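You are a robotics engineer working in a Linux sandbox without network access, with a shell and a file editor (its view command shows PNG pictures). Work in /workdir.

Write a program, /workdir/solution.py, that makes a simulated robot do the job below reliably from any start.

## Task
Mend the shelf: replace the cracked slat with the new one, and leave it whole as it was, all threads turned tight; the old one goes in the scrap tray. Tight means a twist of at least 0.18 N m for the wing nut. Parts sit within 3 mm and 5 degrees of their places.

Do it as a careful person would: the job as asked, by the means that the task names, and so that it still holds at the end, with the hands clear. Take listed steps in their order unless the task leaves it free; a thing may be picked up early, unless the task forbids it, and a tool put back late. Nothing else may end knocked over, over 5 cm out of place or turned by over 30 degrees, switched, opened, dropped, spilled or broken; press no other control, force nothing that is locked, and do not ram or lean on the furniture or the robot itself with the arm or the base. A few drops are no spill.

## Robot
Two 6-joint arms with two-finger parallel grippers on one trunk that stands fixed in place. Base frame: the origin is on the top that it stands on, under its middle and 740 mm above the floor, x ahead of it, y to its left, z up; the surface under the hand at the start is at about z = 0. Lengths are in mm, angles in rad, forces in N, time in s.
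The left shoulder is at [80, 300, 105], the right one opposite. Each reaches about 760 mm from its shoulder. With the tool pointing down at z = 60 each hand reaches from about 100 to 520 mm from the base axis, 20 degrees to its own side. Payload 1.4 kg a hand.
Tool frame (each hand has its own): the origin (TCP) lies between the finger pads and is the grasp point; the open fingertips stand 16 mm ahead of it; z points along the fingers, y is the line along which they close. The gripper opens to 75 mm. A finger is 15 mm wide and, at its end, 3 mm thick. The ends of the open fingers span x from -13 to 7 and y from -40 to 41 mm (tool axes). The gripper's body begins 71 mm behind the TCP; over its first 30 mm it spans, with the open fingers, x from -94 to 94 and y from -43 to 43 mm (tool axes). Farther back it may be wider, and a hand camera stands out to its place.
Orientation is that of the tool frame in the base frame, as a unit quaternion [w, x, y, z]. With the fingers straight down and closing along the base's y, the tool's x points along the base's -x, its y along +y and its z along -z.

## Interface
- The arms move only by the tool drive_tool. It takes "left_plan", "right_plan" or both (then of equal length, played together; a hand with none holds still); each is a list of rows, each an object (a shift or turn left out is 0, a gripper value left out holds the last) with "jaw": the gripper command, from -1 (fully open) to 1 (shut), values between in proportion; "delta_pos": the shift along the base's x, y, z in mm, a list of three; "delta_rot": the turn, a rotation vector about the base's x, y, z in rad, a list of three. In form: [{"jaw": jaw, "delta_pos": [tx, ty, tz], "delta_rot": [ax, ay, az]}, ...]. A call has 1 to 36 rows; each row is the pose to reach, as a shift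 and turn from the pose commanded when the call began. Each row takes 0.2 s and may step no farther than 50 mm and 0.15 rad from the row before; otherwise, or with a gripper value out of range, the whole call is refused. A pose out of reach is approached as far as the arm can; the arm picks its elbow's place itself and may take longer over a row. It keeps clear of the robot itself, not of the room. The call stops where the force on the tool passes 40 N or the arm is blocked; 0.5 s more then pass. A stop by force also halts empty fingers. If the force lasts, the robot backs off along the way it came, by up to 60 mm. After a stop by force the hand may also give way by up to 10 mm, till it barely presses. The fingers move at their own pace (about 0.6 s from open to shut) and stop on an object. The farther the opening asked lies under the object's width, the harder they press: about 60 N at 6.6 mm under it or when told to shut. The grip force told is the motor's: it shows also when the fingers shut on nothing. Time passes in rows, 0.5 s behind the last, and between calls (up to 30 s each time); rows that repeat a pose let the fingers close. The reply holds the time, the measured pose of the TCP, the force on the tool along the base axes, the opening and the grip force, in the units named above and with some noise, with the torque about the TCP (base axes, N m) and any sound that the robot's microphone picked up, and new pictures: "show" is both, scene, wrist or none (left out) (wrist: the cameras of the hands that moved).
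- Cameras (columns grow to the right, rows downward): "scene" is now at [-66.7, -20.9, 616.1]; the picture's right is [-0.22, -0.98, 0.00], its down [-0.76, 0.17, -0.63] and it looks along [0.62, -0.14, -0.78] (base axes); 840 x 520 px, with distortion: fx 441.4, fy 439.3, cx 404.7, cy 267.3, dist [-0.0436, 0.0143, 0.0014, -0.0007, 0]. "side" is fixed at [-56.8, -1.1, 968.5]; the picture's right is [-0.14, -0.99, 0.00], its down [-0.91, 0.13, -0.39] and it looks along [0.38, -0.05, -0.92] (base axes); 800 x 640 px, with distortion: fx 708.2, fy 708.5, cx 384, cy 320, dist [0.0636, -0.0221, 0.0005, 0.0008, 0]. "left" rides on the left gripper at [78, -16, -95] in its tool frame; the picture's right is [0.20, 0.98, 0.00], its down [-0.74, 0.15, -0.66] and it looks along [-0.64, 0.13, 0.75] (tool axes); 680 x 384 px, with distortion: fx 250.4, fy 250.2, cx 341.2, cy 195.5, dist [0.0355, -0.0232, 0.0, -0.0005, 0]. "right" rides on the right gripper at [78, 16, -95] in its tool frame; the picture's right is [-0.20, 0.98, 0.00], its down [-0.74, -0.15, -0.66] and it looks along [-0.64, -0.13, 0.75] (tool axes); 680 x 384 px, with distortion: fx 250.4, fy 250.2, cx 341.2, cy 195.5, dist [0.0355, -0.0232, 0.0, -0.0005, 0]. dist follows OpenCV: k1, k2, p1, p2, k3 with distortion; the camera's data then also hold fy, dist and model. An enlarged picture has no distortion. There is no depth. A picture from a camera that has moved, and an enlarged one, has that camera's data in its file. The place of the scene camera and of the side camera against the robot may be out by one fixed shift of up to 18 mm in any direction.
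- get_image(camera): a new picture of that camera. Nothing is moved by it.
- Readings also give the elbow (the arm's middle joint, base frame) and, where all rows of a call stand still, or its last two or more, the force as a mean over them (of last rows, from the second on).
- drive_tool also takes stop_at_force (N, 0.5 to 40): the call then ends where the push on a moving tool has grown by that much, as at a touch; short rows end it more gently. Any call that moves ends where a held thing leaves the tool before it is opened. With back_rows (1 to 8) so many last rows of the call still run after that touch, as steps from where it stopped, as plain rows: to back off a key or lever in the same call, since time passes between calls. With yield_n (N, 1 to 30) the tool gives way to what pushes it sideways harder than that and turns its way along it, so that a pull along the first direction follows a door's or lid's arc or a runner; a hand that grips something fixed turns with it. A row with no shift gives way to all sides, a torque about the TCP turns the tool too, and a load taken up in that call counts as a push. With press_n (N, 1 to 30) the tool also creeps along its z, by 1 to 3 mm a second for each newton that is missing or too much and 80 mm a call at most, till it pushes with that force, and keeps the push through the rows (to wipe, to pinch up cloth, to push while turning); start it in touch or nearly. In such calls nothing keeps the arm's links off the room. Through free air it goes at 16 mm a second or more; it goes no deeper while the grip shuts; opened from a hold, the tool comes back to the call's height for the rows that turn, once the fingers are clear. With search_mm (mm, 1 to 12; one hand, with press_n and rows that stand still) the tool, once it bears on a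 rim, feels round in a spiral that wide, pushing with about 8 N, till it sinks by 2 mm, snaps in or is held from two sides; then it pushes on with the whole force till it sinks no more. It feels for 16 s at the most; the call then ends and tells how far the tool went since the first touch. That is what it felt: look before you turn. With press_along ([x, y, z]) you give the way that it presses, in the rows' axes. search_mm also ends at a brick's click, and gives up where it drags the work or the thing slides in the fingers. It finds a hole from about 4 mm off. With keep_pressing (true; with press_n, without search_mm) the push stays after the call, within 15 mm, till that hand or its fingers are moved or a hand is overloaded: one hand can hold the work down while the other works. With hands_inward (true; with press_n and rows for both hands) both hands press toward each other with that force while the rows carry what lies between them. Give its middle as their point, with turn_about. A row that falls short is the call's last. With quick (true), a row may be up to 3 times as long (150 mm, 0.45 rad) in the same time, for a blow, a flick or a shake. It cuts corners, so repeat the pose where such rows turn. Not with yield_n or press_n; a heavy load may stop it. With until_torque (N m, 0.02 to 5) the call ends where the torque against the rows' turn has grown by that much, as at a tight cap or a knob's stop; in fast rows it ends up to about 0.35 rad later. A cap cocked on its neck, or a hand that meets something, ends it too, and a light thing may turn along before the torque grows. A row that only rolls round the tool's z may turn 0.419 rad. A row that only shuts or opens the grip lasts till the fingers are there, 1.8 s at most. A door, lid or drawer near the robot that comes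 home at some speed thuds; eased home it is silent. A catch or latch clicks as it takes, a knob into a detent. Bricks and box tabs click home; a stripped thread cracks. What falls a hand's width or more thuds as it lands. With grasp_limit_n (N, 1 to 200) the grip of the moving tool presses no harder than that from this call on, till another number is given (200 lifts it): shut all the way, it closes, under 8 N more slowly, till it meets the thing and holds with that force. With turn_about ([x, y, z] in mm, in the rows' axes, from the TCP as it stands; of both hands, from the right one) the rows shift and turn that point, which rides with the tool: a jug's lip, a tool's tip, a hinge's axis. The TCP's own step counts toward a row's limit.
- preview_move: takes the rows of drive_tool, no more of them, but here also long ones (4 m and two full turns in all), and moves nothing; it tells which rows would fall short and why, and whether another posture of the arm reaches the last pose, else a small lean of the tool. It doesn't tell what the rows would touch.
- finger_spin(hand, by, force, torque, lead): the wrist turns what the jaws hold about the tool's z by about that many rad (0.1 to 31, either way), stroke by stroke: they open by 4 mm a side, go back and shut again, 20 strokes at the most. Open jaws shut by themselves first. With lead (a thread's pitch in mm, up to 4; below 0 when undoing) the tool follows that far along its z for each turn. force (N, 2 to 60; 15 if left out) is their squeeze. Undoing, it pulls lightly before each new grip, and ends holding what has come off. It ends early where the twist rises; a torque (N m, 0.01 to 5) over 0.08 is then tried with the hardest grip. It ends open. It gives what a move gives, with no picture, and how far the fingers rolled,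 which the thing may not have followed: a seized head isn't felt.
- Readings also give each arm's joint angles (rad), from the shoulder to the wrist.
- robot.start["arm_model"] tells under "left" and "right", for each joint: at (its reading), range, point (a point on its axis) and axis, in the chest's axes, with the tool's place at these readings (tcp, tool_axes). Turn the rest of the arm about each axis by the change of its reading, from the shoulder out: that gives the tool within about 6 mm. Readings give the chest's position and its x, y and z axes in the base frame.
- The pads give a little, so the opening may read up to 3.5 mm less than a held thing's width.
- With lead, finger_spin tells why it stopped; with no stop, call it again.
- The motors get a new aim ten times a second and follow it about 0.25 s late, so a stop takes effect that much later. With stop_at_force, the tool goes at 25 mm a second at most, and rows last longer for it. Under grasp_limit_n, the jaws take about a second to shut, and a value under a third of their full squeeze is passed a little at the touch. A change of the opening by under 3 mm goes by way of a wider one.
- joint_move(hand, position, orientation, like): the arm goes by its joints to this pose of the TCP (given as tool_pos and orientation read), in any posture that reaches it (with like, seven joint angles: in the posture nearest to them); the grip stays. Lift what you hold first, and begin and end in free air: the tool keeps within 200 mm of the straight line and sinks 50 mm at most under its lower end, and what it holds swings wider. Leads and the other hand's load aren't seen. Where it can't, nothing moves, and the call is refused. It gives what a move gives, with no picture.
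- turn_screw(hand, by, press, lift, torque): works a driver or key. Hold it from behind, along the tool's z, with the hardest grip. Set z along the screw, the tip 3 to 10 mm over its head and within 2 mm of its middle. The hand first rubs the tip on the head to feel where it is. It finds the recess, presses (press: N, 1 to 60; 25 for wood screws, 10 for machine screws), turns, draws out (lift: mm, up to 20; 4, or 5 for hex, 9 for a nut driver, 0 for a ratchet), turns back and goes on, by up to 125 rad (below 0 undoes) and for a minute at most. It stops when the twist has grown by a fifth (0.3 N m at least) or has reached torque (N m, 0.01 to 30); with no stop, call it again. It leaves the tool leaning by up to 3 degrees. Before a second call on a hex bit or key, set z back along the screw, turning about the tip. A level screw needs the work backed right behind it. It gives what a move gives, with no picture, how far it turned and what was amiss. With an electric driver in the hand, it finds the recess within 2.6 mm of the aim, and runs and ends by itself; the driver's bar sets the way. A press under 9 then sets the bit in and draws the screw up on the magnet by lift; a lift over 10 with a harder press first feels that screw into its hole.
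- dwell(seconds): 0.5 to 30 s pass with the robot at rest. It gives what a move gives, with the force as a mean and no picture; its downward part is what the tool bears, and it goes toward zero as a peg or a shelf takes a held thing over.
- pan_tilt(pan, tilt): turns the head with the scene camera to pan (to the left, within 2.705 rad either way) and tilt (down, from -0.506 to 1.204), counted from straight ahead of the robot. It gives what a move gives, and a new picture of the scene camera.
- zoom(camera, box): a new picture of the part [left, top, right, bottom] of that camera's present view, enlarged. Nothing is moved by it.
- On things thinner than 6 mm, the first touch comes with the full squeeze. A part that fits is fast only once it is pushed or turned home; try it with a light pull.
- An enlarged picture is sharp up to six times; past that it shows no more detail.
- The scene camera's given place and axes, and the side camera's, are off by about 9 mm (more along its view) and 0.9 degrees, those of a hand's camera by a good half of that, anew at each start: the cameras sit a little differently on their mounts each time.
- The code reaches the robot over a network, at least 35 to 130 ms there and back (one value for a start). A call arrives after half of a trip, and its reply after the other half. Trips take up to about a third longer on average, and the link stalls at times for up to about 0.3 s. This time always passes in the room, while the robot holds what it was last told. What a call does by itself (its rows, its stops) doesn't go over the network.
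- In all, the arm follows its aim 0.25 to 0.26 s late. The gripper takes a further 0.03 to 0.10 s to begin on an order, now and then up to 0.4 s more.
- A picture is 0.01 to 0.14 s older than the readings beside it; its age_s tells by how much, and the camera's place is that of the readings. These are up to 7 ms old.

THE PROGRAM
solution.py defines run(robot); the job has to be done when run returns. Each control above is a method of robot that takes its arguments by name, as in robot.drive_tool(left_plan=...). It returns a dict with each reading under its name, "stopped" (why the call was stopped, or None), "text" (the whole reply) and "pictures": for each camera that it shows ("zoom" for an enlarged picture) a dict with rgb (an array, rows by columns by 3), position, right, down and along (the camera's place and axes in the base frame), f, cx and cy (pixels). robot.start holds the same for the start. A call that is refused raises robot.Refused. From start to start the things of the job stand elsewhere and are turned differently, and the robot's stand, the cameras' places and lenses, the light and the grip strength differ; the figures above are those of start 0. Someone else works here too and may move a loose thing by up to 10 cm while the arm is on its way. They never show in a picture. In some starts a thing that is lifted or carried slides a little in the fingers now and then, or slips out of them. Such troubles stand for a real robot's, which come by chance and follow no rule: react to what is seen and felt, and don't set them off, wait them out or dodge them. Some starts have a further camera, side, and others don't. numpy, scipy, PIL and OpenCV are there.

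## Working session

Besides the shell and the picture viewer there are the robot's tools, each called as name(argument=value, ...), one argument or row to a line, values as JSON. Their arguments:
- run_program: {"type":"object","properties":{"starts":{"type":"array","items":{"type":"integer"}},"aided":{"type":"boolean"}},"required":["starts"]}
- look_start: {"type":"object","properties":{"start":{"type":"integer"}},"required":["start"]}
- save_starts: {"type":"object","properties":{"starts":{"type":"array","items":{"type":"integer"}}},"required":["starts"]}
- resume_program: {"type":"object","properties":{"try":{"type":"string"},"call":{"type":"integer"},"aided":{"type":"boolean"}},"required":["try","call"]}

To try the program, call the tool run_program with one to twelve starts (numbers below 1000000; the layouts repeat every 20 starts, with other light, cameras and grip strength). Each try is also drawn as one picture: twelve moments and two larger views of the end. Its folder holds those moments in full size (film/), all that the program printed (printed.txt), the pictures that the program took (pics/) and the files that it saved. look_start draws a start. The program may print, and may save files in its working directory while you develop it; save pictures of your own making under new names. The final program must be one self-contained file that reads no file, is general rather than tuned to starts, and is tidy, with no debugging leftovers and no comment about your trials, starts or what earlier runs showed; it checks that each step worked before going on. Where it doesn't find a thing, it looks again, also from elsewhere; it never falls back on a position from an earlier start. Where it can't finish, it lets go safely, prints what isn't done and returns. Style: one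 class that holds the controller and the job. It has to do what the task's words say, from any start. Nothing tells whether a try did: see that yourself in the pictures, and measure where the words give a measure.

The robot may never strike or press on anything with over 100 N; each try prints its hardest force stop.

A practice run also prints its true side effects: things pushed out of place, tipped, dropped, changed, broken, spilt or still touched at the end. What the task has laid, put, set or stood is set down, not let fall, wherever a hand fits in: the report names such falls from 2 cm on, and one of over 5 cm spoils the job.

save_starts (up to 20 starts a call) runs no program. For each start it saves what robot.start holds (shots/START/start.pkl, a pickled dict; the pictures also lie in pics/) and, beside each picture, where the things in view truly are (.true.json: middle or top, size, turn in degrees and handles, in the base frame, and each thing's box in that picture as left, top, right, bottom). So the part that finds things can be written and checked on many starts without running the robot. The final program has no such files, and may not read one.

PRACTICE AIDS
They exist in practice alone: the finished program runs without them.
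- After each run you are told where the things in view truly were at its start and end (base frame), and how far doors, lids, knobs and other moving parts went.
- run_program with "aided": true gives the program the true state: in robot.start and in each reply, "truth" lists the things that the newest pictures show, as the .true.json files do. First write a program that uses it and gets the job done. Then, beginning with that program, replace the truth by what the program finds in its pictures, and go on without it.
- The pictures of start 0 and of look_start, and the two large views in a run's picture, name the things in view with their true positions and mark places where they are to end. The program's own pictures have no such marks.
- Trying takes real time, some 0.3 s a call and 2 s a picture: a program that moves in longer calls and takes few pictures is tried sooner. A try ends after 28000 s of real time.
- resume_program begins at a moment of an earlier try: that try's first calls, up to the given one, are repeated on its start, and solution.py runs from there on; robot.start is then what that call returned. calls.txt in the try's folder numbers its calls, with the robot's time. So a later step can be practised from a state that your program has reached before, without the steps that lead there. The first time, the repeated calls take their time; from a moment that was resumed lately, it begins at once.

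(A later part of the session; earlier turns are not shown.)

run_program(
  starts=[0],
  aided=true,
)

```text
start 0: the program ran to its end; ended at 1 s after 7 calls; force stops 0; side effects: none; picture: runs/002_start0/film.png
truly, at the start (base frame, mm): slat middle [328.0, 2.0, 26.0], turned -90.0 degrees; slat middle [328.0, -64.0, 26.0], turned -90.0 degrees; slat middle [286.0, -353.0, 6.0], turned 105.0 degrees; slat middle [328.0, -196.0, 26.0], turned -90.0 degrees; holding batten middle [234.0, -97.0, 39.0], turned -90.0 degrees; spacer collar middle [234.0, -97.0, 50.0], turned -90.0 degrees; holding batten middle [422.0, -97.0, 39.0], turned -90.0 degrees; spacer collar middle [422.0, -97.0, 50.0], turned -90.0 degrees; wing nut middle [234.0, -97.0, 64.0], turned -90.0 degrees; wing nut middle [422.0, -97.0, 64.0], turned -90.0 degrees; cracked slat middle [328.0, -130.0, 26.0], turned -90.0 degrees; scrap top [333.0, 283.0, 4.0], turned -90.0 degrees; scrap tray middle [333.0, 283.0, 18.0], turned -90.0 degrees; shelf frame middle [328.0, -97.0, 32.0], turned -90.0 degrees; leaflet middle [585.0, -69.0, 133.0], turned -92.0 degrees
truly, at the end (base frame, mm): slat middle [328.0, 2.0, 26.0], turned -90.0 degrees; slat middle [328.0, -64.0, 26.0], turned -90.0 degrees; slat middle [286.0, -353.0, 6.0], turned 105.0 degrees; slat middle [328.0, -196.0, 26.0], turned -90.0 degrees; holding batten middle [234.0, -97.0, 39.0], turned -90.0 degrees; spacer collar middle [234.0, -97.0, 50.0], turned -90.0 degrees; holding batten middle [422.0, -97.0, 39.0], turned -90.0 degrees; spacer collar middle [422.0, -97.0, 50.0], turned -90.0 degrees; wing nut middle [234.0, -97.0, 64.0], turned -90.0 degrees; wing nut middle [422.0, -97.0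, 64.0], turned -90.0 degrees; cracked slat middle [328.0, -130.0, 26.0], turned -90.0 degrees; scrap top [333.0, 283.0, 4.0], turned -90.0 degrees; scrap tray middle [333.0, 283.0, 18.0], turned -90.0 degrees; shelf frame middle [328.0, -97.0, 32.0], turned -90.0 degrees; leaflet middle [585.0, -69.0, 133.0], turned -92.0 degrees
{'position': array([-56.8,  -1.1, 968.5]), 'right': array([-0.1363, -0.9907,  0.    ]), 'down': array([-0.914 ,  0.1258, -0.3857]), 'along': array([ 0.3821, -0.0526, -0.9226]), 'f': 1697.4, 'cx': 439.3, 'cy': 747.3, 'age_s': 0.031, 'rgb': (640, 800, 3)}
{'position': array([-56.8,  -1.1, 968.5]), 'right': array([-0.1363, -0.9907,  0.    ]), 'down': array([-0.914 ,  0.1258, -0.3857]), 'along': array([ 0.3821, -0.0526, -0.9226]), 'f': 2580.7, 'cx': 305.8, 'cy': 755.7, 'age_s': 0.044, 'rgb': (640, 800, 3)}
{'position': array([-56.8,  -1.1, 968.5]), 'right': array([-0.1363, -0.9907,  0.    ]), 'down': array([-0.914 ,  0.1258, -0.3857]), 'along': array([ 0.3821, -0.0526, -0.9226]), 'f': 3452.2, 'cx': 819.4, 'cy': 1288.2, 'age_s': 0.035, 'rgb': (640, 800, 3)}
{'position': array([-66.7, -20.9, 616.1]), 'right': array([-0.2181, -0.9759,  0.    ]), 'down': array([-0.757 ,  0.1692, -0.6311]), 'along': array([ 0.6159, -0.1376, -0.7757]), 'f': 4539.2, 'cx': 313.5, 'cy': -700.1, 'age_s': 0.034, 'rgb': (519, 840, 3)}
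{'position': array([-66.7, -20.9, 616.1]), 'right': array([-0.2181, -0.9759,  0.    ]), 'down': array([-0.757 ,  0.1692, -0.6311]), 'along': array([ 0.6159, -0.1376, -0.7757]), 'f': 5062.0, 'cx': 617.3, 'cy': 314.9, 'age_s': 0.014, 'rgb': (519, 840, 3)}
{'position': array([-66.7, -20.9, 616.1]), 'right': array([-0.2181, -0.9759,  0.    ]), 'down': array([-0.757 ,  0.1692, -0.6311]), 'along': array([ 0.6159, -0.1376, -0.7757]), 'f': 1258.9, 'cx': 418.7, 'cy': 93.1, 'age_s': 0.028, 'rgb': (519, 840, 3)}
{'position': array([-56.8,  -1.1, 968.5]), 'right': array([-0.1363, -0.9907,  0.    ]), 'down': array([-0.914 ,  0.1258, -0.3857]), 'along': array([ 0.3821, -0.0526, -0.9226]), 'f': 2185.4, 'cx': 289.7, 'cy': 273.9, 'age_s': 0.023, 'rgb': (640, 800, 3)}
3.09 times; it has an f, cx and cy of its own
dict_keys(['stopped', 'text', '3.09 times; it has an f, cx and cy of its own', 'truth', 'pictures'])
['Refused', '__class__', '__delattr__', '__dict__', '__dir__', '__doc__', '__eq__', '__firstlineno__', '__format__', '__ge__', '__getattr__', '__getattribute__', '__getstate__', '__gt__', '__hash__', '__init__', '__init_subclass__', '__le__', '__lt__', '__module__', '__ne__', '__new__', '__reduce__', '__reduce_ex__', '__repr__', '__setattr__', '__sizeof__', '__static_attributes__', '__str__', '__subclasshook__', '__weakref__', '_answer', '_n', 'start']
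```

```bash
cd /workdir; ls runs/002_start0 runs/002_start0/pics; cat runs/002_start0/calls.txt; cat > dev/tile.py <<'E'
import sys,cv2,numpy as np
# tile.py out cols width files...
out,cols,w=sys.argv[1],int(sys.argv[2]),int(sys.argv[3])
ims=[]
for f in sys.argv[4:]:
    im=cv2.imread(f); h=int(im.shape[0]*w/im.shape[1]); im=cv2.resize(im,(w,h),interpolation=cv2.INTER_AREA)
    cv2.putText(im,f.split('/')[-1][:-4],(4,14),0,0.45,(0,255,255),1); ims.append(im)
H=max(i.shape[0] for i in ims)
ims=[np.pad(i,((0,H-i.shape[0]),(0,0),(0,0))) for i in ims]
while len(ims)%cols: ims.append(ims[0]*0)
cv2.imwrite(out,np.vstack([np.hstack(ims[i:i+cols]) for i in range(0,len(ims),cols)]))
E
python3 dev/tile.py dev/t.png 2 800 $(ls runs/002_start0/pics/*zoom*.png | sed -n '1p;3p;4p;5p;6p;7p')
```

```text
runs/002_start0:
calls.txt
film
film.png
pics
printed.txt
solution.py

runs/002_start0/pics:
000_left.json
000_left.png
000_right.json
000_right.png
000_scene.json
000_scene.png
000_side.json
000_side.png
001_zoom.json
001_zoom.png
002_zoom.json
002_zoom.png
003_zoom.json
003_zoom.png
004_zoom.json
004_zoom.png
005_zoom.json
005_zoom.png
006_zoom.json
006_zoom.png
007_zoom.json
007_zoom.png
1 0.1 s zoom
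2 0.1 s zoom
3 0.2 s zoom
4 0.3 s zoom
5 0.4 s zoom
6 0.5 s zoom
7 0.6 s zoom
```

View /workdir/dev/t.png

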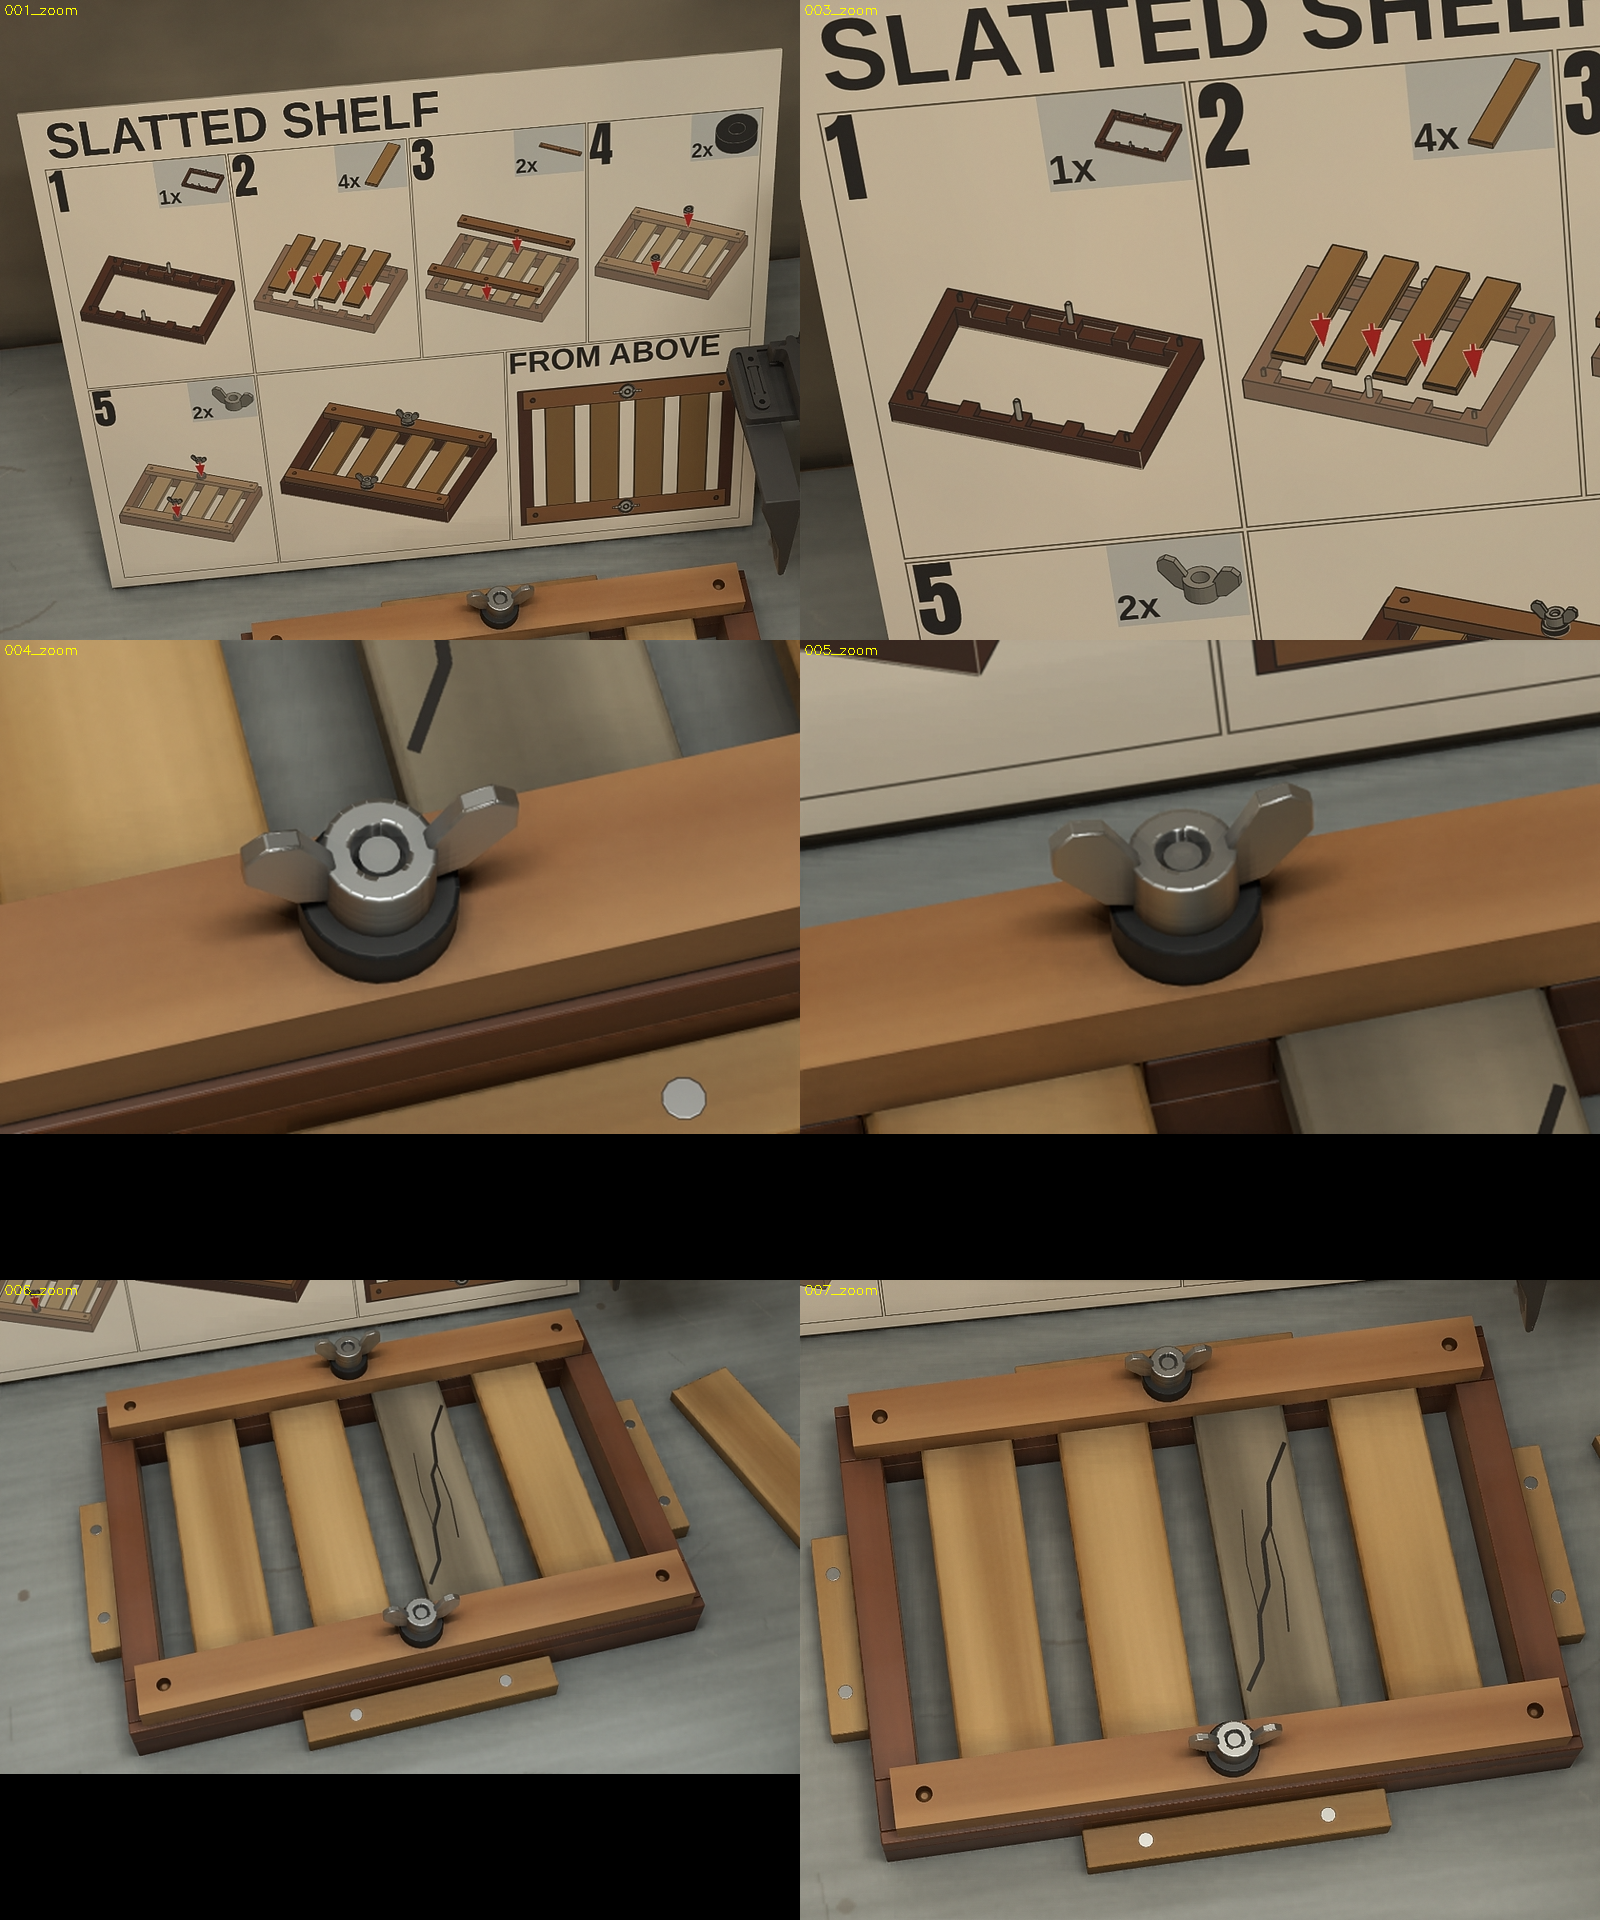

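```bash
cd /workdir
cat > solution.py <<'E'
import numpy as np, pickle, time
from scipy.spatial.transform import Rotation as Ro
def R_of(q): return Ro.from_quat([q[1],q[2],q[3],q[0]]).as_matrix()
DOWN=np.diag([-1.,1,-1])
def Rz(a): return Ro.from_rotvec([0,0,a]).as_matrix()
def Ry(a): return Ro.from_rotvec([0,a,0]).as_matrix()
def run(robot):
    S=dict(robot.start); log=[]
    h='right'
    def pose(): return np.array(S[h+'_tool_pos']),R_of(S[h+'_orientation'])
    def drive(dp,dr=(0,0,0),jaw=None,hold=0,step=20,**k):
        dp=np.array(dp,float);dr=np.array(dr,float)
        n=int(max(1,np.ceil(np.linalg.norm(dp)/step),np.ceil(np.linalg.norm(dr)/0.12)))
        rows=[dict(delta_pos=(dp*min(1,(i+1)/n)).tolist(),delta_rot=(dr*min(1,(i+1)/n)).tolist()) for i in range(n+hold)]
        if jaw is not None:
            for r in rows: r['jaw']=jaw
        p0,R0=pose(); t=time.time()
        r=robot.drive_tool(**{h+'_plan':rows},**k); S.update(r); p,R=pose()
        print('cmd',dp.round(1),np.degrees(dr).round(1),'got',(p-p0).round(1),np.degrees(Ro.from_matrix(R@R0.T).as_rotvec()).round(1),'at',p,'F',S[h+'_ft_force'],S['stopped'],round(time.time()-t,1))
        log.append(r); return r
    def go(p,R,**k):
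        p0,R0=pose(); return drive(np.array(p)-p0,Ro.from_matrix(R@R0.T).as_rotvec(),**k)
    r=go([234,-97,130],DOWN,show='wrist'); print(r['text'])
    for i in range(3): go([234,-97,130],DOWN)
    for ax in range(3):
        for s in (1,1,1,1,1,-1,-1,-1,-1,-1,-1,-1):
            d=np.zeros(3); d[ax]=s*1.5; drive(d)
    for yaw in (0,45,90,135,-45):
        go([234,-97,105],Rz(np.radians(yaw))@DOWN); go([234,-97,105],Rz(np.radians(yaw))@DOWN,show='wrist')
    for yaw,l in ((-45,0),(0,0),(0,-20),(90,0),(135,0)):
        R=Rz(np.radians(yaw))@Ry(np.radians(l))@DOWN
        go([422,-97,105],R); go([422,-97,105],R,show='wrist')
    go([300,-97,110],DOWN)
    for j in (-0.5,0,0.5,1):
        drive([0,0,0],jaw=j,show='both'); print(j,S[h+'_finger_gap'])
    r=robot.zoom(camera='right',box=[240,120,440,260]); print(r['text'],r.keys())
    r=robot.get_image(camera='right'); print(r['text'],r.keys())
    r=robot.preview_move(right_plan=[dict(delta_pos=[172,100,-45])]); print(r)
    pickle.dump(log,open('log.pkl','wb'))
E
```

```text
(no output)
```

run_program(
  starts=[0],
  aided=true,
)

```text
start 0: the program ran to its end; ended at 74 s after 68 calls; force stops 0; side effects: none; picture: runs/003_start0/film.png
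truly, at the start (base frame, mm): slat middle [328.0, 2.0, 26.0], turned -90.0 degrees; slat middle [328.0, -64.0, 26.0], turned -90.0 degrees; slat middle [286.0, -353.0, 6.0], turned 105.0 degrees; slat middle [328.0, -196.0, 26.0], turned -90.0 degrees; holding batten middle [234.0, -97.0, 39.0], turned -90.0 degrees; spacer collar middle [234.0, -97.0, 50.0], turned -90.0 degrees; holding batten middle [422.0, -97.0, 39.0], turned -90.0 degrees; spacer collar middle [422.0, -97.0, 50.0], turned -90.0 degrees; wing nut middle [234.0, -97.0, 64.0], turned -90.0 degrees; wing nut middle [422.0, -97.0, 64.0], turned -90.0 degrees; cracked slat middle [328.0, -130.0, 26.0], turned -90.0 degrees; scrap top [333.0, 283.0, 4.0], turned -90.0 degrees; scrap tray middle [333.0, 283.0, 18.0], turned -90.0 degrees; shelf frame middle [328.0, -97.0, 32.0], turned -90.0 degrees; leaflet middle [585.0, -69.0, 133.0], turned -92.0 degrees
truly, at the end (base frame, mm): slat middle [328.0, 2.0, 26.0], turned -90.0 degrees; slat middle [328.0, -64.0, 26.0], turned -90.0 degrees; slat middle [286.0, -353.0, 6.0], turned 105.0 degrees; slat middle [328.0, -196.0, 26.0], turned -90.0 degrees; holding batten middle [234.0, -97.0, 39.0], turned -90.0 degrees; spacer collar middle [234.0, -97.0, 50.0], turned -90.0 degrees; holding batten middle [422.0, -97.0, 39.0], turned -90.0 degrees; spacer collar middle [422.0, -97.0, 50.0], turned -90.0 degrees; wing nut middle [234.0, -97.0, 64.0], turned -90.0 degrees; wing nut middle [422.0, -97.0, 64.0], turned -90.0 degrees; cracked slat middle [328.0, -130.0, 26.0], turned -90.0 degrees; scrap top [333.0, 283.0, 4.0], turned -90.0 degrees; shelf frame middle [328.0, -97.0, 32.0], turned -90.0 degrees; scrap tray middle [333.0, 283.0, 18.0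], turned -90.0 degrees; leaflet middle [585.0, -69.0, 133.0], turned -92.0 degrees
 short: row 1 (row 1: joint 4 at its end (1 is at the shoulder); short by 89.0 mm and 0.0 rad; no clear posture reaches the last pose from here; it does with the tool turned by [0.192, -0.192, 0.0] rad about the base axes)', 'right hand would fall short': 'row 1 (row 1: joint 4 at its end (1 is at the shoulder); short by 89.0 mm and 0.0 rad; no clear posture reaches the last pose from here; it does with the tool turned by [0.192, -0.192, 0.0] rad about the base axes)', 'truth': [{'name': 'slat', 'centre': [328.0, 2.0, 26.0], 'size': [44.0, 207.0, 12.0], 'yaw': -90.0, 'tilt': 0, 'foot_top_z': [20.0, 32.0]}, {'name': 'slat', 'centre': [328.0, -64.0, 26.0], 'size': [44.0, 207.0, 12.0], 'yaw': -90.0, 'tilt': 0, 'foot_top_z': [20.0, 32.0]}, {'name': 'slat', 'centre': [286.0, -353.0, 6.0], 'size': [44.0, 207.0, 12.0], 'yaw': 105.0, 'tilt': 0, 'foot_top_z': [0.0, 12.0]}, {'name': 'slat', 'centre': [328.0, -196.0, 26.0], 'size': [44.0, 207.0, 12.0], 'yaw': -90.0, 'tilt': 0, 'foot_top_z': [20.0, 32.0]}, {'name': 'holding batten', 'centre': [234.0, -97.0, 39.0], 'size': [304.0, 28.0, 14.0], 'yaw': -90.0, 'tilt': 0, 'foot_top_z': [32.0, 46.0]}, {'name': 'spacer collar', 'centre': [234.0, -97.0, 50.0], 'size': [24.0, 24.0, 8.0], 'yaw': -90.0, 'tilt': 0, 'foot_top_z': [46.0, 54.0]}, {'name': 'holding batten', 'centre': [422.0, -97.0, 39.0], 'size': [304.0, 28.0, 14.0], 'yaw': -90.0, 'tilt': 0, 'foot_top_z': [32.0, 46.0]}, {'name': 'spacer collar', 'centre': [422.0, -97.0, 50.0], 'size': [24.0, 24.0, 8.0], 'yaw': -90.0, 'tilt': 0, 'foot_top_z': [46.0, 54.0]}, {'name': 'wing nut', 'centre': [234.0, -97.0, 64.0], 'size': [41.0, 17.0, 21.0], 'yaw': -90.0, 'tilt': 0, 'foot_top_z': [54.0, 75.0]}, {'name': 'wing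 nut', 'centre': [422.0, -97.0, 64.0], 'size': [41.0, 17.0, 21.0], 'yaw': -90.0, 'tilt': 0, 'foot_top_z': [54.0, 75.0]}, {'name': 'cracked slat', 'centre': [328.0, -130.0, 26.0], 'size': [44.0, 207.0, 12.0], 'yaw': -90.0, 'tilt': 0, 'foot_top_z': [20.0, 32.0]}, {'name': 'scrap', 'top': [333.0, 283.0, 4.0], 'size': [114.0, 264.0], 'yaw': -90.0}, {'name': 'shelf frame', 'centre': [328.0, -97.0, 32.0], 'size': [320.0, 220.0, 63.0], 'yaw': -90.0, 'tilt': 0, 'foot_top_z': [0.0, 63.0]}, {'name': 'scrap tray', 'centre': [333.0, 283.0, 18.0], 'size': [120.0, 270.0, 35.0], 'yaw': -90.0, 'tilt': 0, 'foot_top_z': [0.0, 35.0]}, {'name': 'leaflet', 'centre': [585.0, -69.0, 133.0], 'size': [420.0, 193.0, 265.0], 'yaw': -92.0, 'tilt': 0, 'foot_top_z': [0.0, 265.0]}], 'pictures': {}}
```

```bash
cd /workdir; cut -c1-200 runs/003_start0/printed.txt; ls runs/003_start0 runs/003_start0/pics | grep -v json | tr '\n' ' '; python3 dev/tile.py dev/t.png 3 560 $(ls runs/003_start0/pics/*right*.png | sed -n '2,16p')
```

```text
cmd [-164.2  198.6    9.7] [-0.3 -1.5  0. ] got [-164.5  200.3    7.4] [-0.2 -1.1 -0.1] at [233.7 -95.3 127.7] F [4.8, 3.3, 2.1] None 2.4
time: 3.2
left_tool_pos: [396.5, 295.5, 115.0]
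left_orientation: [-0.009, 0.0, 1.0, -0.003]
left_ft_force: [-1.2, -1.6, 0.0]
left_wrist_torque: [0.03, -0.01, -0.01]
left_finger_gap: 75.1
left_grasp_force: 0.2
left_joint angles: [0.009, 0.44, 0.0, 1.328, 1.389, 1.562, 0.009]
left_elbow: [191.9, 299.3, 344.4]
right_tool_pos: [233.7, -95.3, 127.7]
right_orientation: [-0.003, 0.001, 1.0, 0.001]
right_ft_force: [4.8, 3.3, 2.1]
right_wrist_torque: [0.03, 0.03, 0.05]
right_finger_gap: 75.2
right_grasp_force: 0.0
right_joint angles: [0.75, 0.103, 0.0, 1.705, 1.335, 1.564, 0.752]
right_elbow: [96.3, -268.0, 368.7]
right joints allow a turn about the tool's z of: [1.222, -2.967]
chest position: [0.1, 0.2, 105.1]
chest axes: [[1.0, 0.0, 0.0], [0.0, 1.0, 0.0], [0.0, 0.0, 1.0]]
head pan, tilt: [-0.22, 0.888]
cmd [ 0.3 -1.7  2.3] [-0.1 -0.3  0.1] got [-0.9 -1.9  0.8] [-0.2  0.3 -0.1] at [232.8 -97.2 128.5] F [0.7, 0.5, -0.7] None 0.4
cmd [1.2 0.2 1.5] [ 0.1 -0.7  0.2] got [ 0.9 -0.6  1. ] [-0.3 -0.7  0.2] at [233.7 -97.8 129.5] F [0.1, -0.2, -2.6] None 0.4
cmd [0.3 0.8 0.5] [0.5 0.  0. ] got [0.7 0.7 1.2] [ 0.3 -0.2  0.1] at [234.4 -97.1 130.7] F [0.8, 0.5, -2.7] None 0.5
cmd [1.5 0.  0. ] [0. 0. 0.] got [1.8 0.1 1.8] [ 0.3 -0.1 -0.1] at [236.2 -97.  132.5] F [0.8, 1.3, -0.3] None 0.8
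cmd [1.5 0.  0. ] [0. 0. 0.] got [0.7 0.3 0. ] [ 0.1 -0.2  0.1] at [236.9 -96.7 132.5] F [-2.3, -0.8, -0.9] None 0.4
cmd [1.5 0.  0. ] [0. 0. 0.] got [ 0.6 -0.5  0.2] [-0.1 -0.  -0. ] at [237.5 -97.2 132.7] F [-1.5, -1.0, -1.2] None 0.4
cmd [1.5 0.  0. ] [0. 0. 0.] got [2.3 0.6 2.8] [ 0.3 -0.5  0. ] at [239.8 -96.6 135.5] F [-3.0, -2.0, -2.0] None 0.4
cmd [1.5 0.  0. ] [0. 0. 0.] got [ 1.5 -0.8 -0.2] [0. 0. 0.] at [241.3 -97.4 135.3] F [-4.0, -1.7, -2.1] None 0.4
cmd [-1.5  0.   0. ] [0. 0. 0.] got [-0.1  0.1  0.1] [0. 0. 0.] at [241.2 -97.3 135.4] F [-2.0, -1.2, -0.4] None 0.4
cmd [-1.5  0.   0. ] [0. 0. 0.] got [-0.4  0.6  0. ] [ 0.1 -0.1  0.1] at [240.8 -96.7 135.4] F [0.9, 1.1, 1.4] None 0.4
cmd [-1.5  0.   0. ] [0. 0. 0.] got [-1.4 -0.8 -1.6] [-0.2  0.5  0. ] at [239.4 -97.5 133.8] F [-0.2, -0.1, -1.7] None 0.8
cmd [-1.5  0.   0. ] [0. 0. 0.] got [-0.5  0.3  0. ] [-0.  -0.   0.1] at [238.9 -97.2 133.8] F [2.2, 1.5, 1.3] None 0.3
cmd [-1.5  0.   0. ] [0. 0. 0.] got [-1.7 -0.7  0.3] [-0.1 -0.  -0. ] at [237.2 -97.9 134.1] F [3.1, 1.3, 0.1] None 0.3
cmd [-1.5  0.   0. ] [0. 0. 0.] got [-1.2 -0.3 -0.1] [-0.  -0.   0.1] at [236.  -98.2 134. ] F [3.6, 2.5, 1.6] None 0.3
cmd [-1.5  0.   0. ] [0. 0. 0.] got [-1.7  0.1  0. ] [0. 0. 0.] at [234.3 -98.1 134. ] F [2.8, 1.3, 1.4] None 0.4
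cmd [0.  1.5 0. ] [0. 0. 0.] got [-0.6  0.7 -0.1] [0. 0. 0.] at [233.7 -97.4 133.9] F [1.7, -0.9, 0.0] None 0.3
cmd [0.  1.5 0. ] [0. 0. 0.] got [-0.7  1.1  0. ] [0. 0. 0.] at [233.  -96.3 133.9] F [0.8, 0.5, -0.3] None 0.4
cmd [0.  1.5 0. ] [0. 0. 0.] got [-0.4  0.6  0. ] [-0.   0.1  0. ] at [232.6 -95.7 133.9] F [-0.4, -1.9, -1.4] None 0.7
cmd [0.  1.5 0. ] [0. 0. 0.] got [-1.   1.4  0.1] [ 0.  -0.1 -0. ] at [231.6 -94.3 134. ] F [-0.6, -2.4, -1.8] None 0.3
cmd [0.  1.5 0. ] [0. 0. 0.] got [-0.8  0.8  0. ] [ 0.1  0.  -0.1] at [230.8 -93.5 134. ] F [-1.1, -1.6, -0.8] None 0.3
cmd [ 0.  -1.5  0. ] [0. 0. 0.] got [ 0.3 -0.2  0. ] [0. 0. 0.] at [231.1 -93.7 134. ] F [-0.4, -1.2, -1.3] None 0.3
cmd [ 0.  -1.5  0. ] [0. 0. 0.] got [ 0.4 -0.5  0. ] [-0.1 -0.  -0. ] at [231.5 -94.2 134. ] F [-0.6, -1.5, -0.5] None 0.3
cmd [ 0.  -1.5  0. ] [0. 0. 0.] got [ 0.3 -0.4  0. ] [ 0.   0.  -0.1] at [231.8 -94.6 134. ] F [-0.9, 0.9, 0.8] None 0.3
cmd [ 0.  -1.5  0. ] [0. 0. 0.] got [0. 0. 0.] [0. 0. 0.] at [231.8 -94.6 134. ] F [1.2, 2.2, 1.2] None 0.3
cmd [ 0.  -1.5  0. ] [0. 0. 0.] got [ 1.1 -1.3  0.3] [0. 0. 0.] at [232.9 -95.9 134.3] F [1.0, 1.7, 1.6] None 0.7
cmd [ 0.  -1.5  0. ] [0. 0. 0.] got [-0.1 -1.9  0.1] [0. 0. 0.] at [232.8 -97.8 134.4] F [3.0, 5.5, 2.1] None 0.4
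cmd [ 0.  -1.5  0. ] [0. 0. 0.] got [ 0.1 -0.8 -0.3] [ 0.   0.  -0.1] at [232.9 -98.6 134.1] F [1.9, 3.2, 1.3] None 0.4
cmd [0.  0.  1.5] [0. 0. 0.] got [-0.2  0.   0. ] [-0.   0.1  0.1] at [232.7 -98.6 134.1] F [1.0, 2.3, 0.7] None 0.3
cmd [0.  0.  1.5] [0. 0. 0.] got [ 0.  -0.6  0.2] [-0.1 -0.  -0. ] at [232.7 -99.2 134.3] F [0.2, 0.9, -0.6] None 0.3
cmd [0.  0.  1.5] [0. 0. 0.] got [-0.7 -0.9  0.5] [-0.1  0.1 -0. ] at [ 232.  -100.1  134.8] F [0.1, 1.1, -2.5] None 0.3
cmd [0.  0.  1.5] [0. 0. 0.] got [ 0.2 -0.5  1.8] [-0.1 -0.  -0. ] at [ 232.2 -100.6  136.6] F [-0.2, 0.0, -2.2] None 0.4
cmd [0.  0.  1.5] [0. 0. 0.] got [0.5 0.2 2.4] [0.1 0.  0. ] at [ 232.7 -100.4  139. ] F [-1.4, -0.4, -0.8] None 0.7
cmd [ 0.   0.  -1.5] [0. 0. 0.] got [ 0.1  0.4 -0.1] [ 0.1 -0.1  0. ] at [ 232.8 -100.   138.9] F [0.2, 1.2, 0.4] None 0.4
cmd [ 0.   0.  -1.5] [0. 0. 0.] got [0.1 0.  0. ] [0. 0. 0.] at [ 232.9 -100.   138.9] F [1.3, 1.8, 1.2] None 0.3
cmd [ 0.   0.  -1.5] [0. 0. 0.] got [-0.2 -0.4 -1.1] [-0.   0.1  0. ] at [ 232.7 -100.4  137.8] F [2.9, 2.9, 1.6] None 0.3
cmd [ 0.   0.  -1.5] [0. 0. 0.] got [-0.5 -0.1 -1.2] [0. 0. 0.] at [ 232.2 -100.5  136.6] F [2.2, 2.8, 1.5] None 0.3
cmd [ 0.   0.  -1.5] [0. 0. 0.] got [-0.1  0.  -2. ] [ 0.  -0.1 -0. ] at [ 232.1 -100.5  134.6] F [2.3, 1.9, 1.5] None 0.4
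cmd [ 0.   0.  -1.5] [0. 0. 0.] got [-0.3  0.  -2.3] [0. 0. 0.] at [ 231.8 -100.5  132.3] F [3.2, 2.6, 2.4] None 0.4
cmd [ 0.   0.  -1.5] [0. 0. 0.] got [ 0.4  0.3 -0.1] [0.1 0.  0. ] at [ 232.2 -100.2  132.2] F [0.8, 0.9, 1.4] None 0.8
cmd [  1.8   3.2 -27.2] [-0.3  0.6 -0.2] got [  2.5   2.5 -22.9] [ 0.2 -0.2  0. ] at [234.7 -97.7 109.3] F [0.7, 0.7, 2.1] None 0.4
cmd [-0.7  0.7 -4.3] [-0.6  0.8 -0.2] got [-1.1  0.2 -5.6] [-0.8  1.  -0.2] at [233.6 -97.5 103.7] F [-1.3, -1.7, -0.5] None 0.9
cmd [0.4 0.5 1.3] [ 0.3 -0.1 45. ] got [ 1.1 -0.5 -2.3] [ 0.1 -0.1 44.3] at [234.7 -98.  101.4] F [-1.0, -0.8, -1.0] None 0.9
cmd [-0.7  1.   3.6] [0.2 0.1 0.7] got [-1.   0.8  2.2] [0.1 0.2 0.9] at [233.7 -97.2 103.6] F [-1.3, -1.3, -0.4] None 1.3
cmd [0.3 0.2 1.4] [ 0.2 -0.  44.8] got [2.5 3.6 1.6] [ 0.1 -0.  44.4] at [236.2 -93.6 105.2] F [4.8, 4.4, 2.5] None 1.2
cmd [-2.2 -3.4 -0.2] [0.1 0.1 0.4] got [-2.5 -3.4 -0.1] [-0.1  0.2  0.9] at [233.7 -97.  105.1] F [3.2, 4.8, 0.6] None 1.2
cmd [ 0.3  0.  -0.1] [ 0.2 -0.1 44.5] got [ 0.3 -1.7  0.3] [ 0.3 -0.  44.3] at [234.  -98.7 105.4] F [2.9, 3.7, 0.9] None 0.9
cmd [ 0.   1.7 -0.4] [-0.  -0.1  0.2] got [-1.3  0.2 -0.5] [-0.1 -0.1  0.1] at [232.7 -98.5 104.9] F [1.8, 1.6, -0.1] None 1.9
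cmd [1.3 1.5 0.1] [-1.0e-01 -2.0e-01 -1.8e+02] got [2.3 4.4 0. ] [-1.00e-01 -7.00e-01 -1.79e+02] at [235.  -94.1 104.9] F [3.2, 2.0, 0.9] None 2.7
cmd [-1.  -2.9  0.1] [ 0.4 -0.  -1. ] got [-2.1 -3.3  0.2] [ 0.1 -0.2 -1.1] at [232.9 -97.4 105.1] F [1.9, 1.8, 2.6] None 1.4
cmd [ 1.891e+02  4.000e-01 -1.000e-01] [0.3 0.1 0.1] got [188.5   0.2   3. ] [ 0.1 -0.7 -0.6] at [421.4 -97.2 108.1] F [-9.5, -3.2, -2.6] None 1.1
cmd [ 0.6  0.2 -3.1] [0.2 0.8 0.7] got [ 0.2  0.1 -2.3] [0.7 1.  0.8] at [421.6 -97.1 105.8] F [0.2, -0.2, -0.3] None 0.9
cmd [ 0.4  0.1 -0.8] [-0.4 -0.4 44.9] got [ 4.7  0.1 -2.9] [-0.1 -1.9 44.6] at [426.3 -97.  102.9] F [-1.1, -1.6, -0.7] None 0.8
cmd [-4.3  0.   2.1] [-0.8  1.3  0.3] got [-0.1  0.  -0.1] [-0.   0.1  0.1] at [426.2 -97.  102.8] F [-2.8, -2.5, -0.7] None 1.2
cmd [-4.2  0.   2.2] [ -0.8 -18.9   0.1] got [-9.1 -2.  -3.3] [ -2.1 -16.8   0.7] at [417.1 -99.   99.5] F [6.3, 3.4, 1.5] None 0.5
cmd [4.9 2.  5.5] [ 1.3 -2.1 -0.3] got [4.  1.3 3.5] [ 0.8 -1.4 -0.3] at [421.1 -97.7 103. ] F [1.9, 0.8, -1.5] None 1.0
cmd [0.9 0.7 2. ] [-14.7  15.6  89. ] got [ 2.8  0.2 10.1] [-13.1  14.8  88. ] at [423.9 -97.5 113.1] F [-5.0, -2.9, -3.1] None 1.4
cmd [-1.9  0.5 -8.1] [-1.5 -0.3  1.1] got [ -2.5   1.6 -10.1] [-1.3  0.2  1.2] at [421.4 -95.9 103. ] F [1.4, 1.7, 1.4] None 1.3
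cmd [ 0.6 -1.1  2. ] [ 0.  -0.5 44.9] got [ 0.7 -0.1 -2.8] [ 0.  -0.  45.3] at [422.1 -96.  100.2] F [4.8, 3.9, 1.5] None 0.8
cmd [-0.1 -1.   4.8] [ 0.2 -0.4 -0.3] got [-0.4 -0.2  3.5] [ 0.  -0.3  0. ] at [421.7 -96.2 103.7] F [1.6, 0.9, 0.0] None 0.9
cmd [-121.7   -0.8    6.3] [-1.000e-01 -3.000e-01 -1.353e+02] got [-121.1   -0.5    8.9] [  -2.    -1.4 -134.9] at [300.6 -96.7 112.6] F [3.3, 4.1, 1.3] None 1.8
cmd [0. 0. 0.] [0. 0. 0.] got [-0.4  0.1 -0.2] [-0.   0.1 -0. ] at [300.2 -96.6 112.4] F [3.1, 2.5, 2.0] None 1.8
-0.5 56.0
cmd [0. 0. 0.] [0. 0. 0.] got [ 0.1 -0.1 -0.1] [0. 0. 0.] at [300.3 -96.7 112.3] F [2.4, 3.1, 1.0] None 1.5
0 38.0
cmd [0. 0. 0.] [0. 0. 0.] got [ 0.  -0.1  0. ] [0. 0. 0.] at [300.3 -96.8 112.3] F [2.5, 2.8, -0.1] None 1.4
0.5 19.2
cmd [0. 0. 0.] [0. 0. 0.] got [-0.2  0.2  0. ] [ 0.1 -0.1 -0.1] at [300.1 -96.6 112.3] F [2.9, 2.5, 1.4] None 1.4
1 0.4
2.75 times; it has an f, cx and cy of its own dict_keys(['stopped', 'text', '2.75 times; it has an f, cx and cy of its own', 'truth', 'pictures'])
taken dict_keys(['stopped', 'text', 'taken', 'truth', 'pictures'])
{'stopped': None, 'text': 'right hand would fall short: row 1 (row 1: joint 4 at its end (1 is at the shoulder); short by 89.0 mm and 0.0 rad; no clear posture reaches the last pose from here; it does
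runs/003_start0: calls.txt film film.png log.pkl pics printed.txt solution.py  runs/003_start0/pics: 000_left.png 000_right.png 000_scene.png 000_side.png 001_right.png 048_right.png 050_right.png 053_right.png 055_right.png 059_right.png 061_right.png 064_right.png 066_right.png 069_right.png 071_right.png 074_right.png 074_scene.png 075_right.png 075_scene.png 076_right.png 076_scene.png 077_right.png 077_scene.png 078_zoom.png 079_right.png 
```

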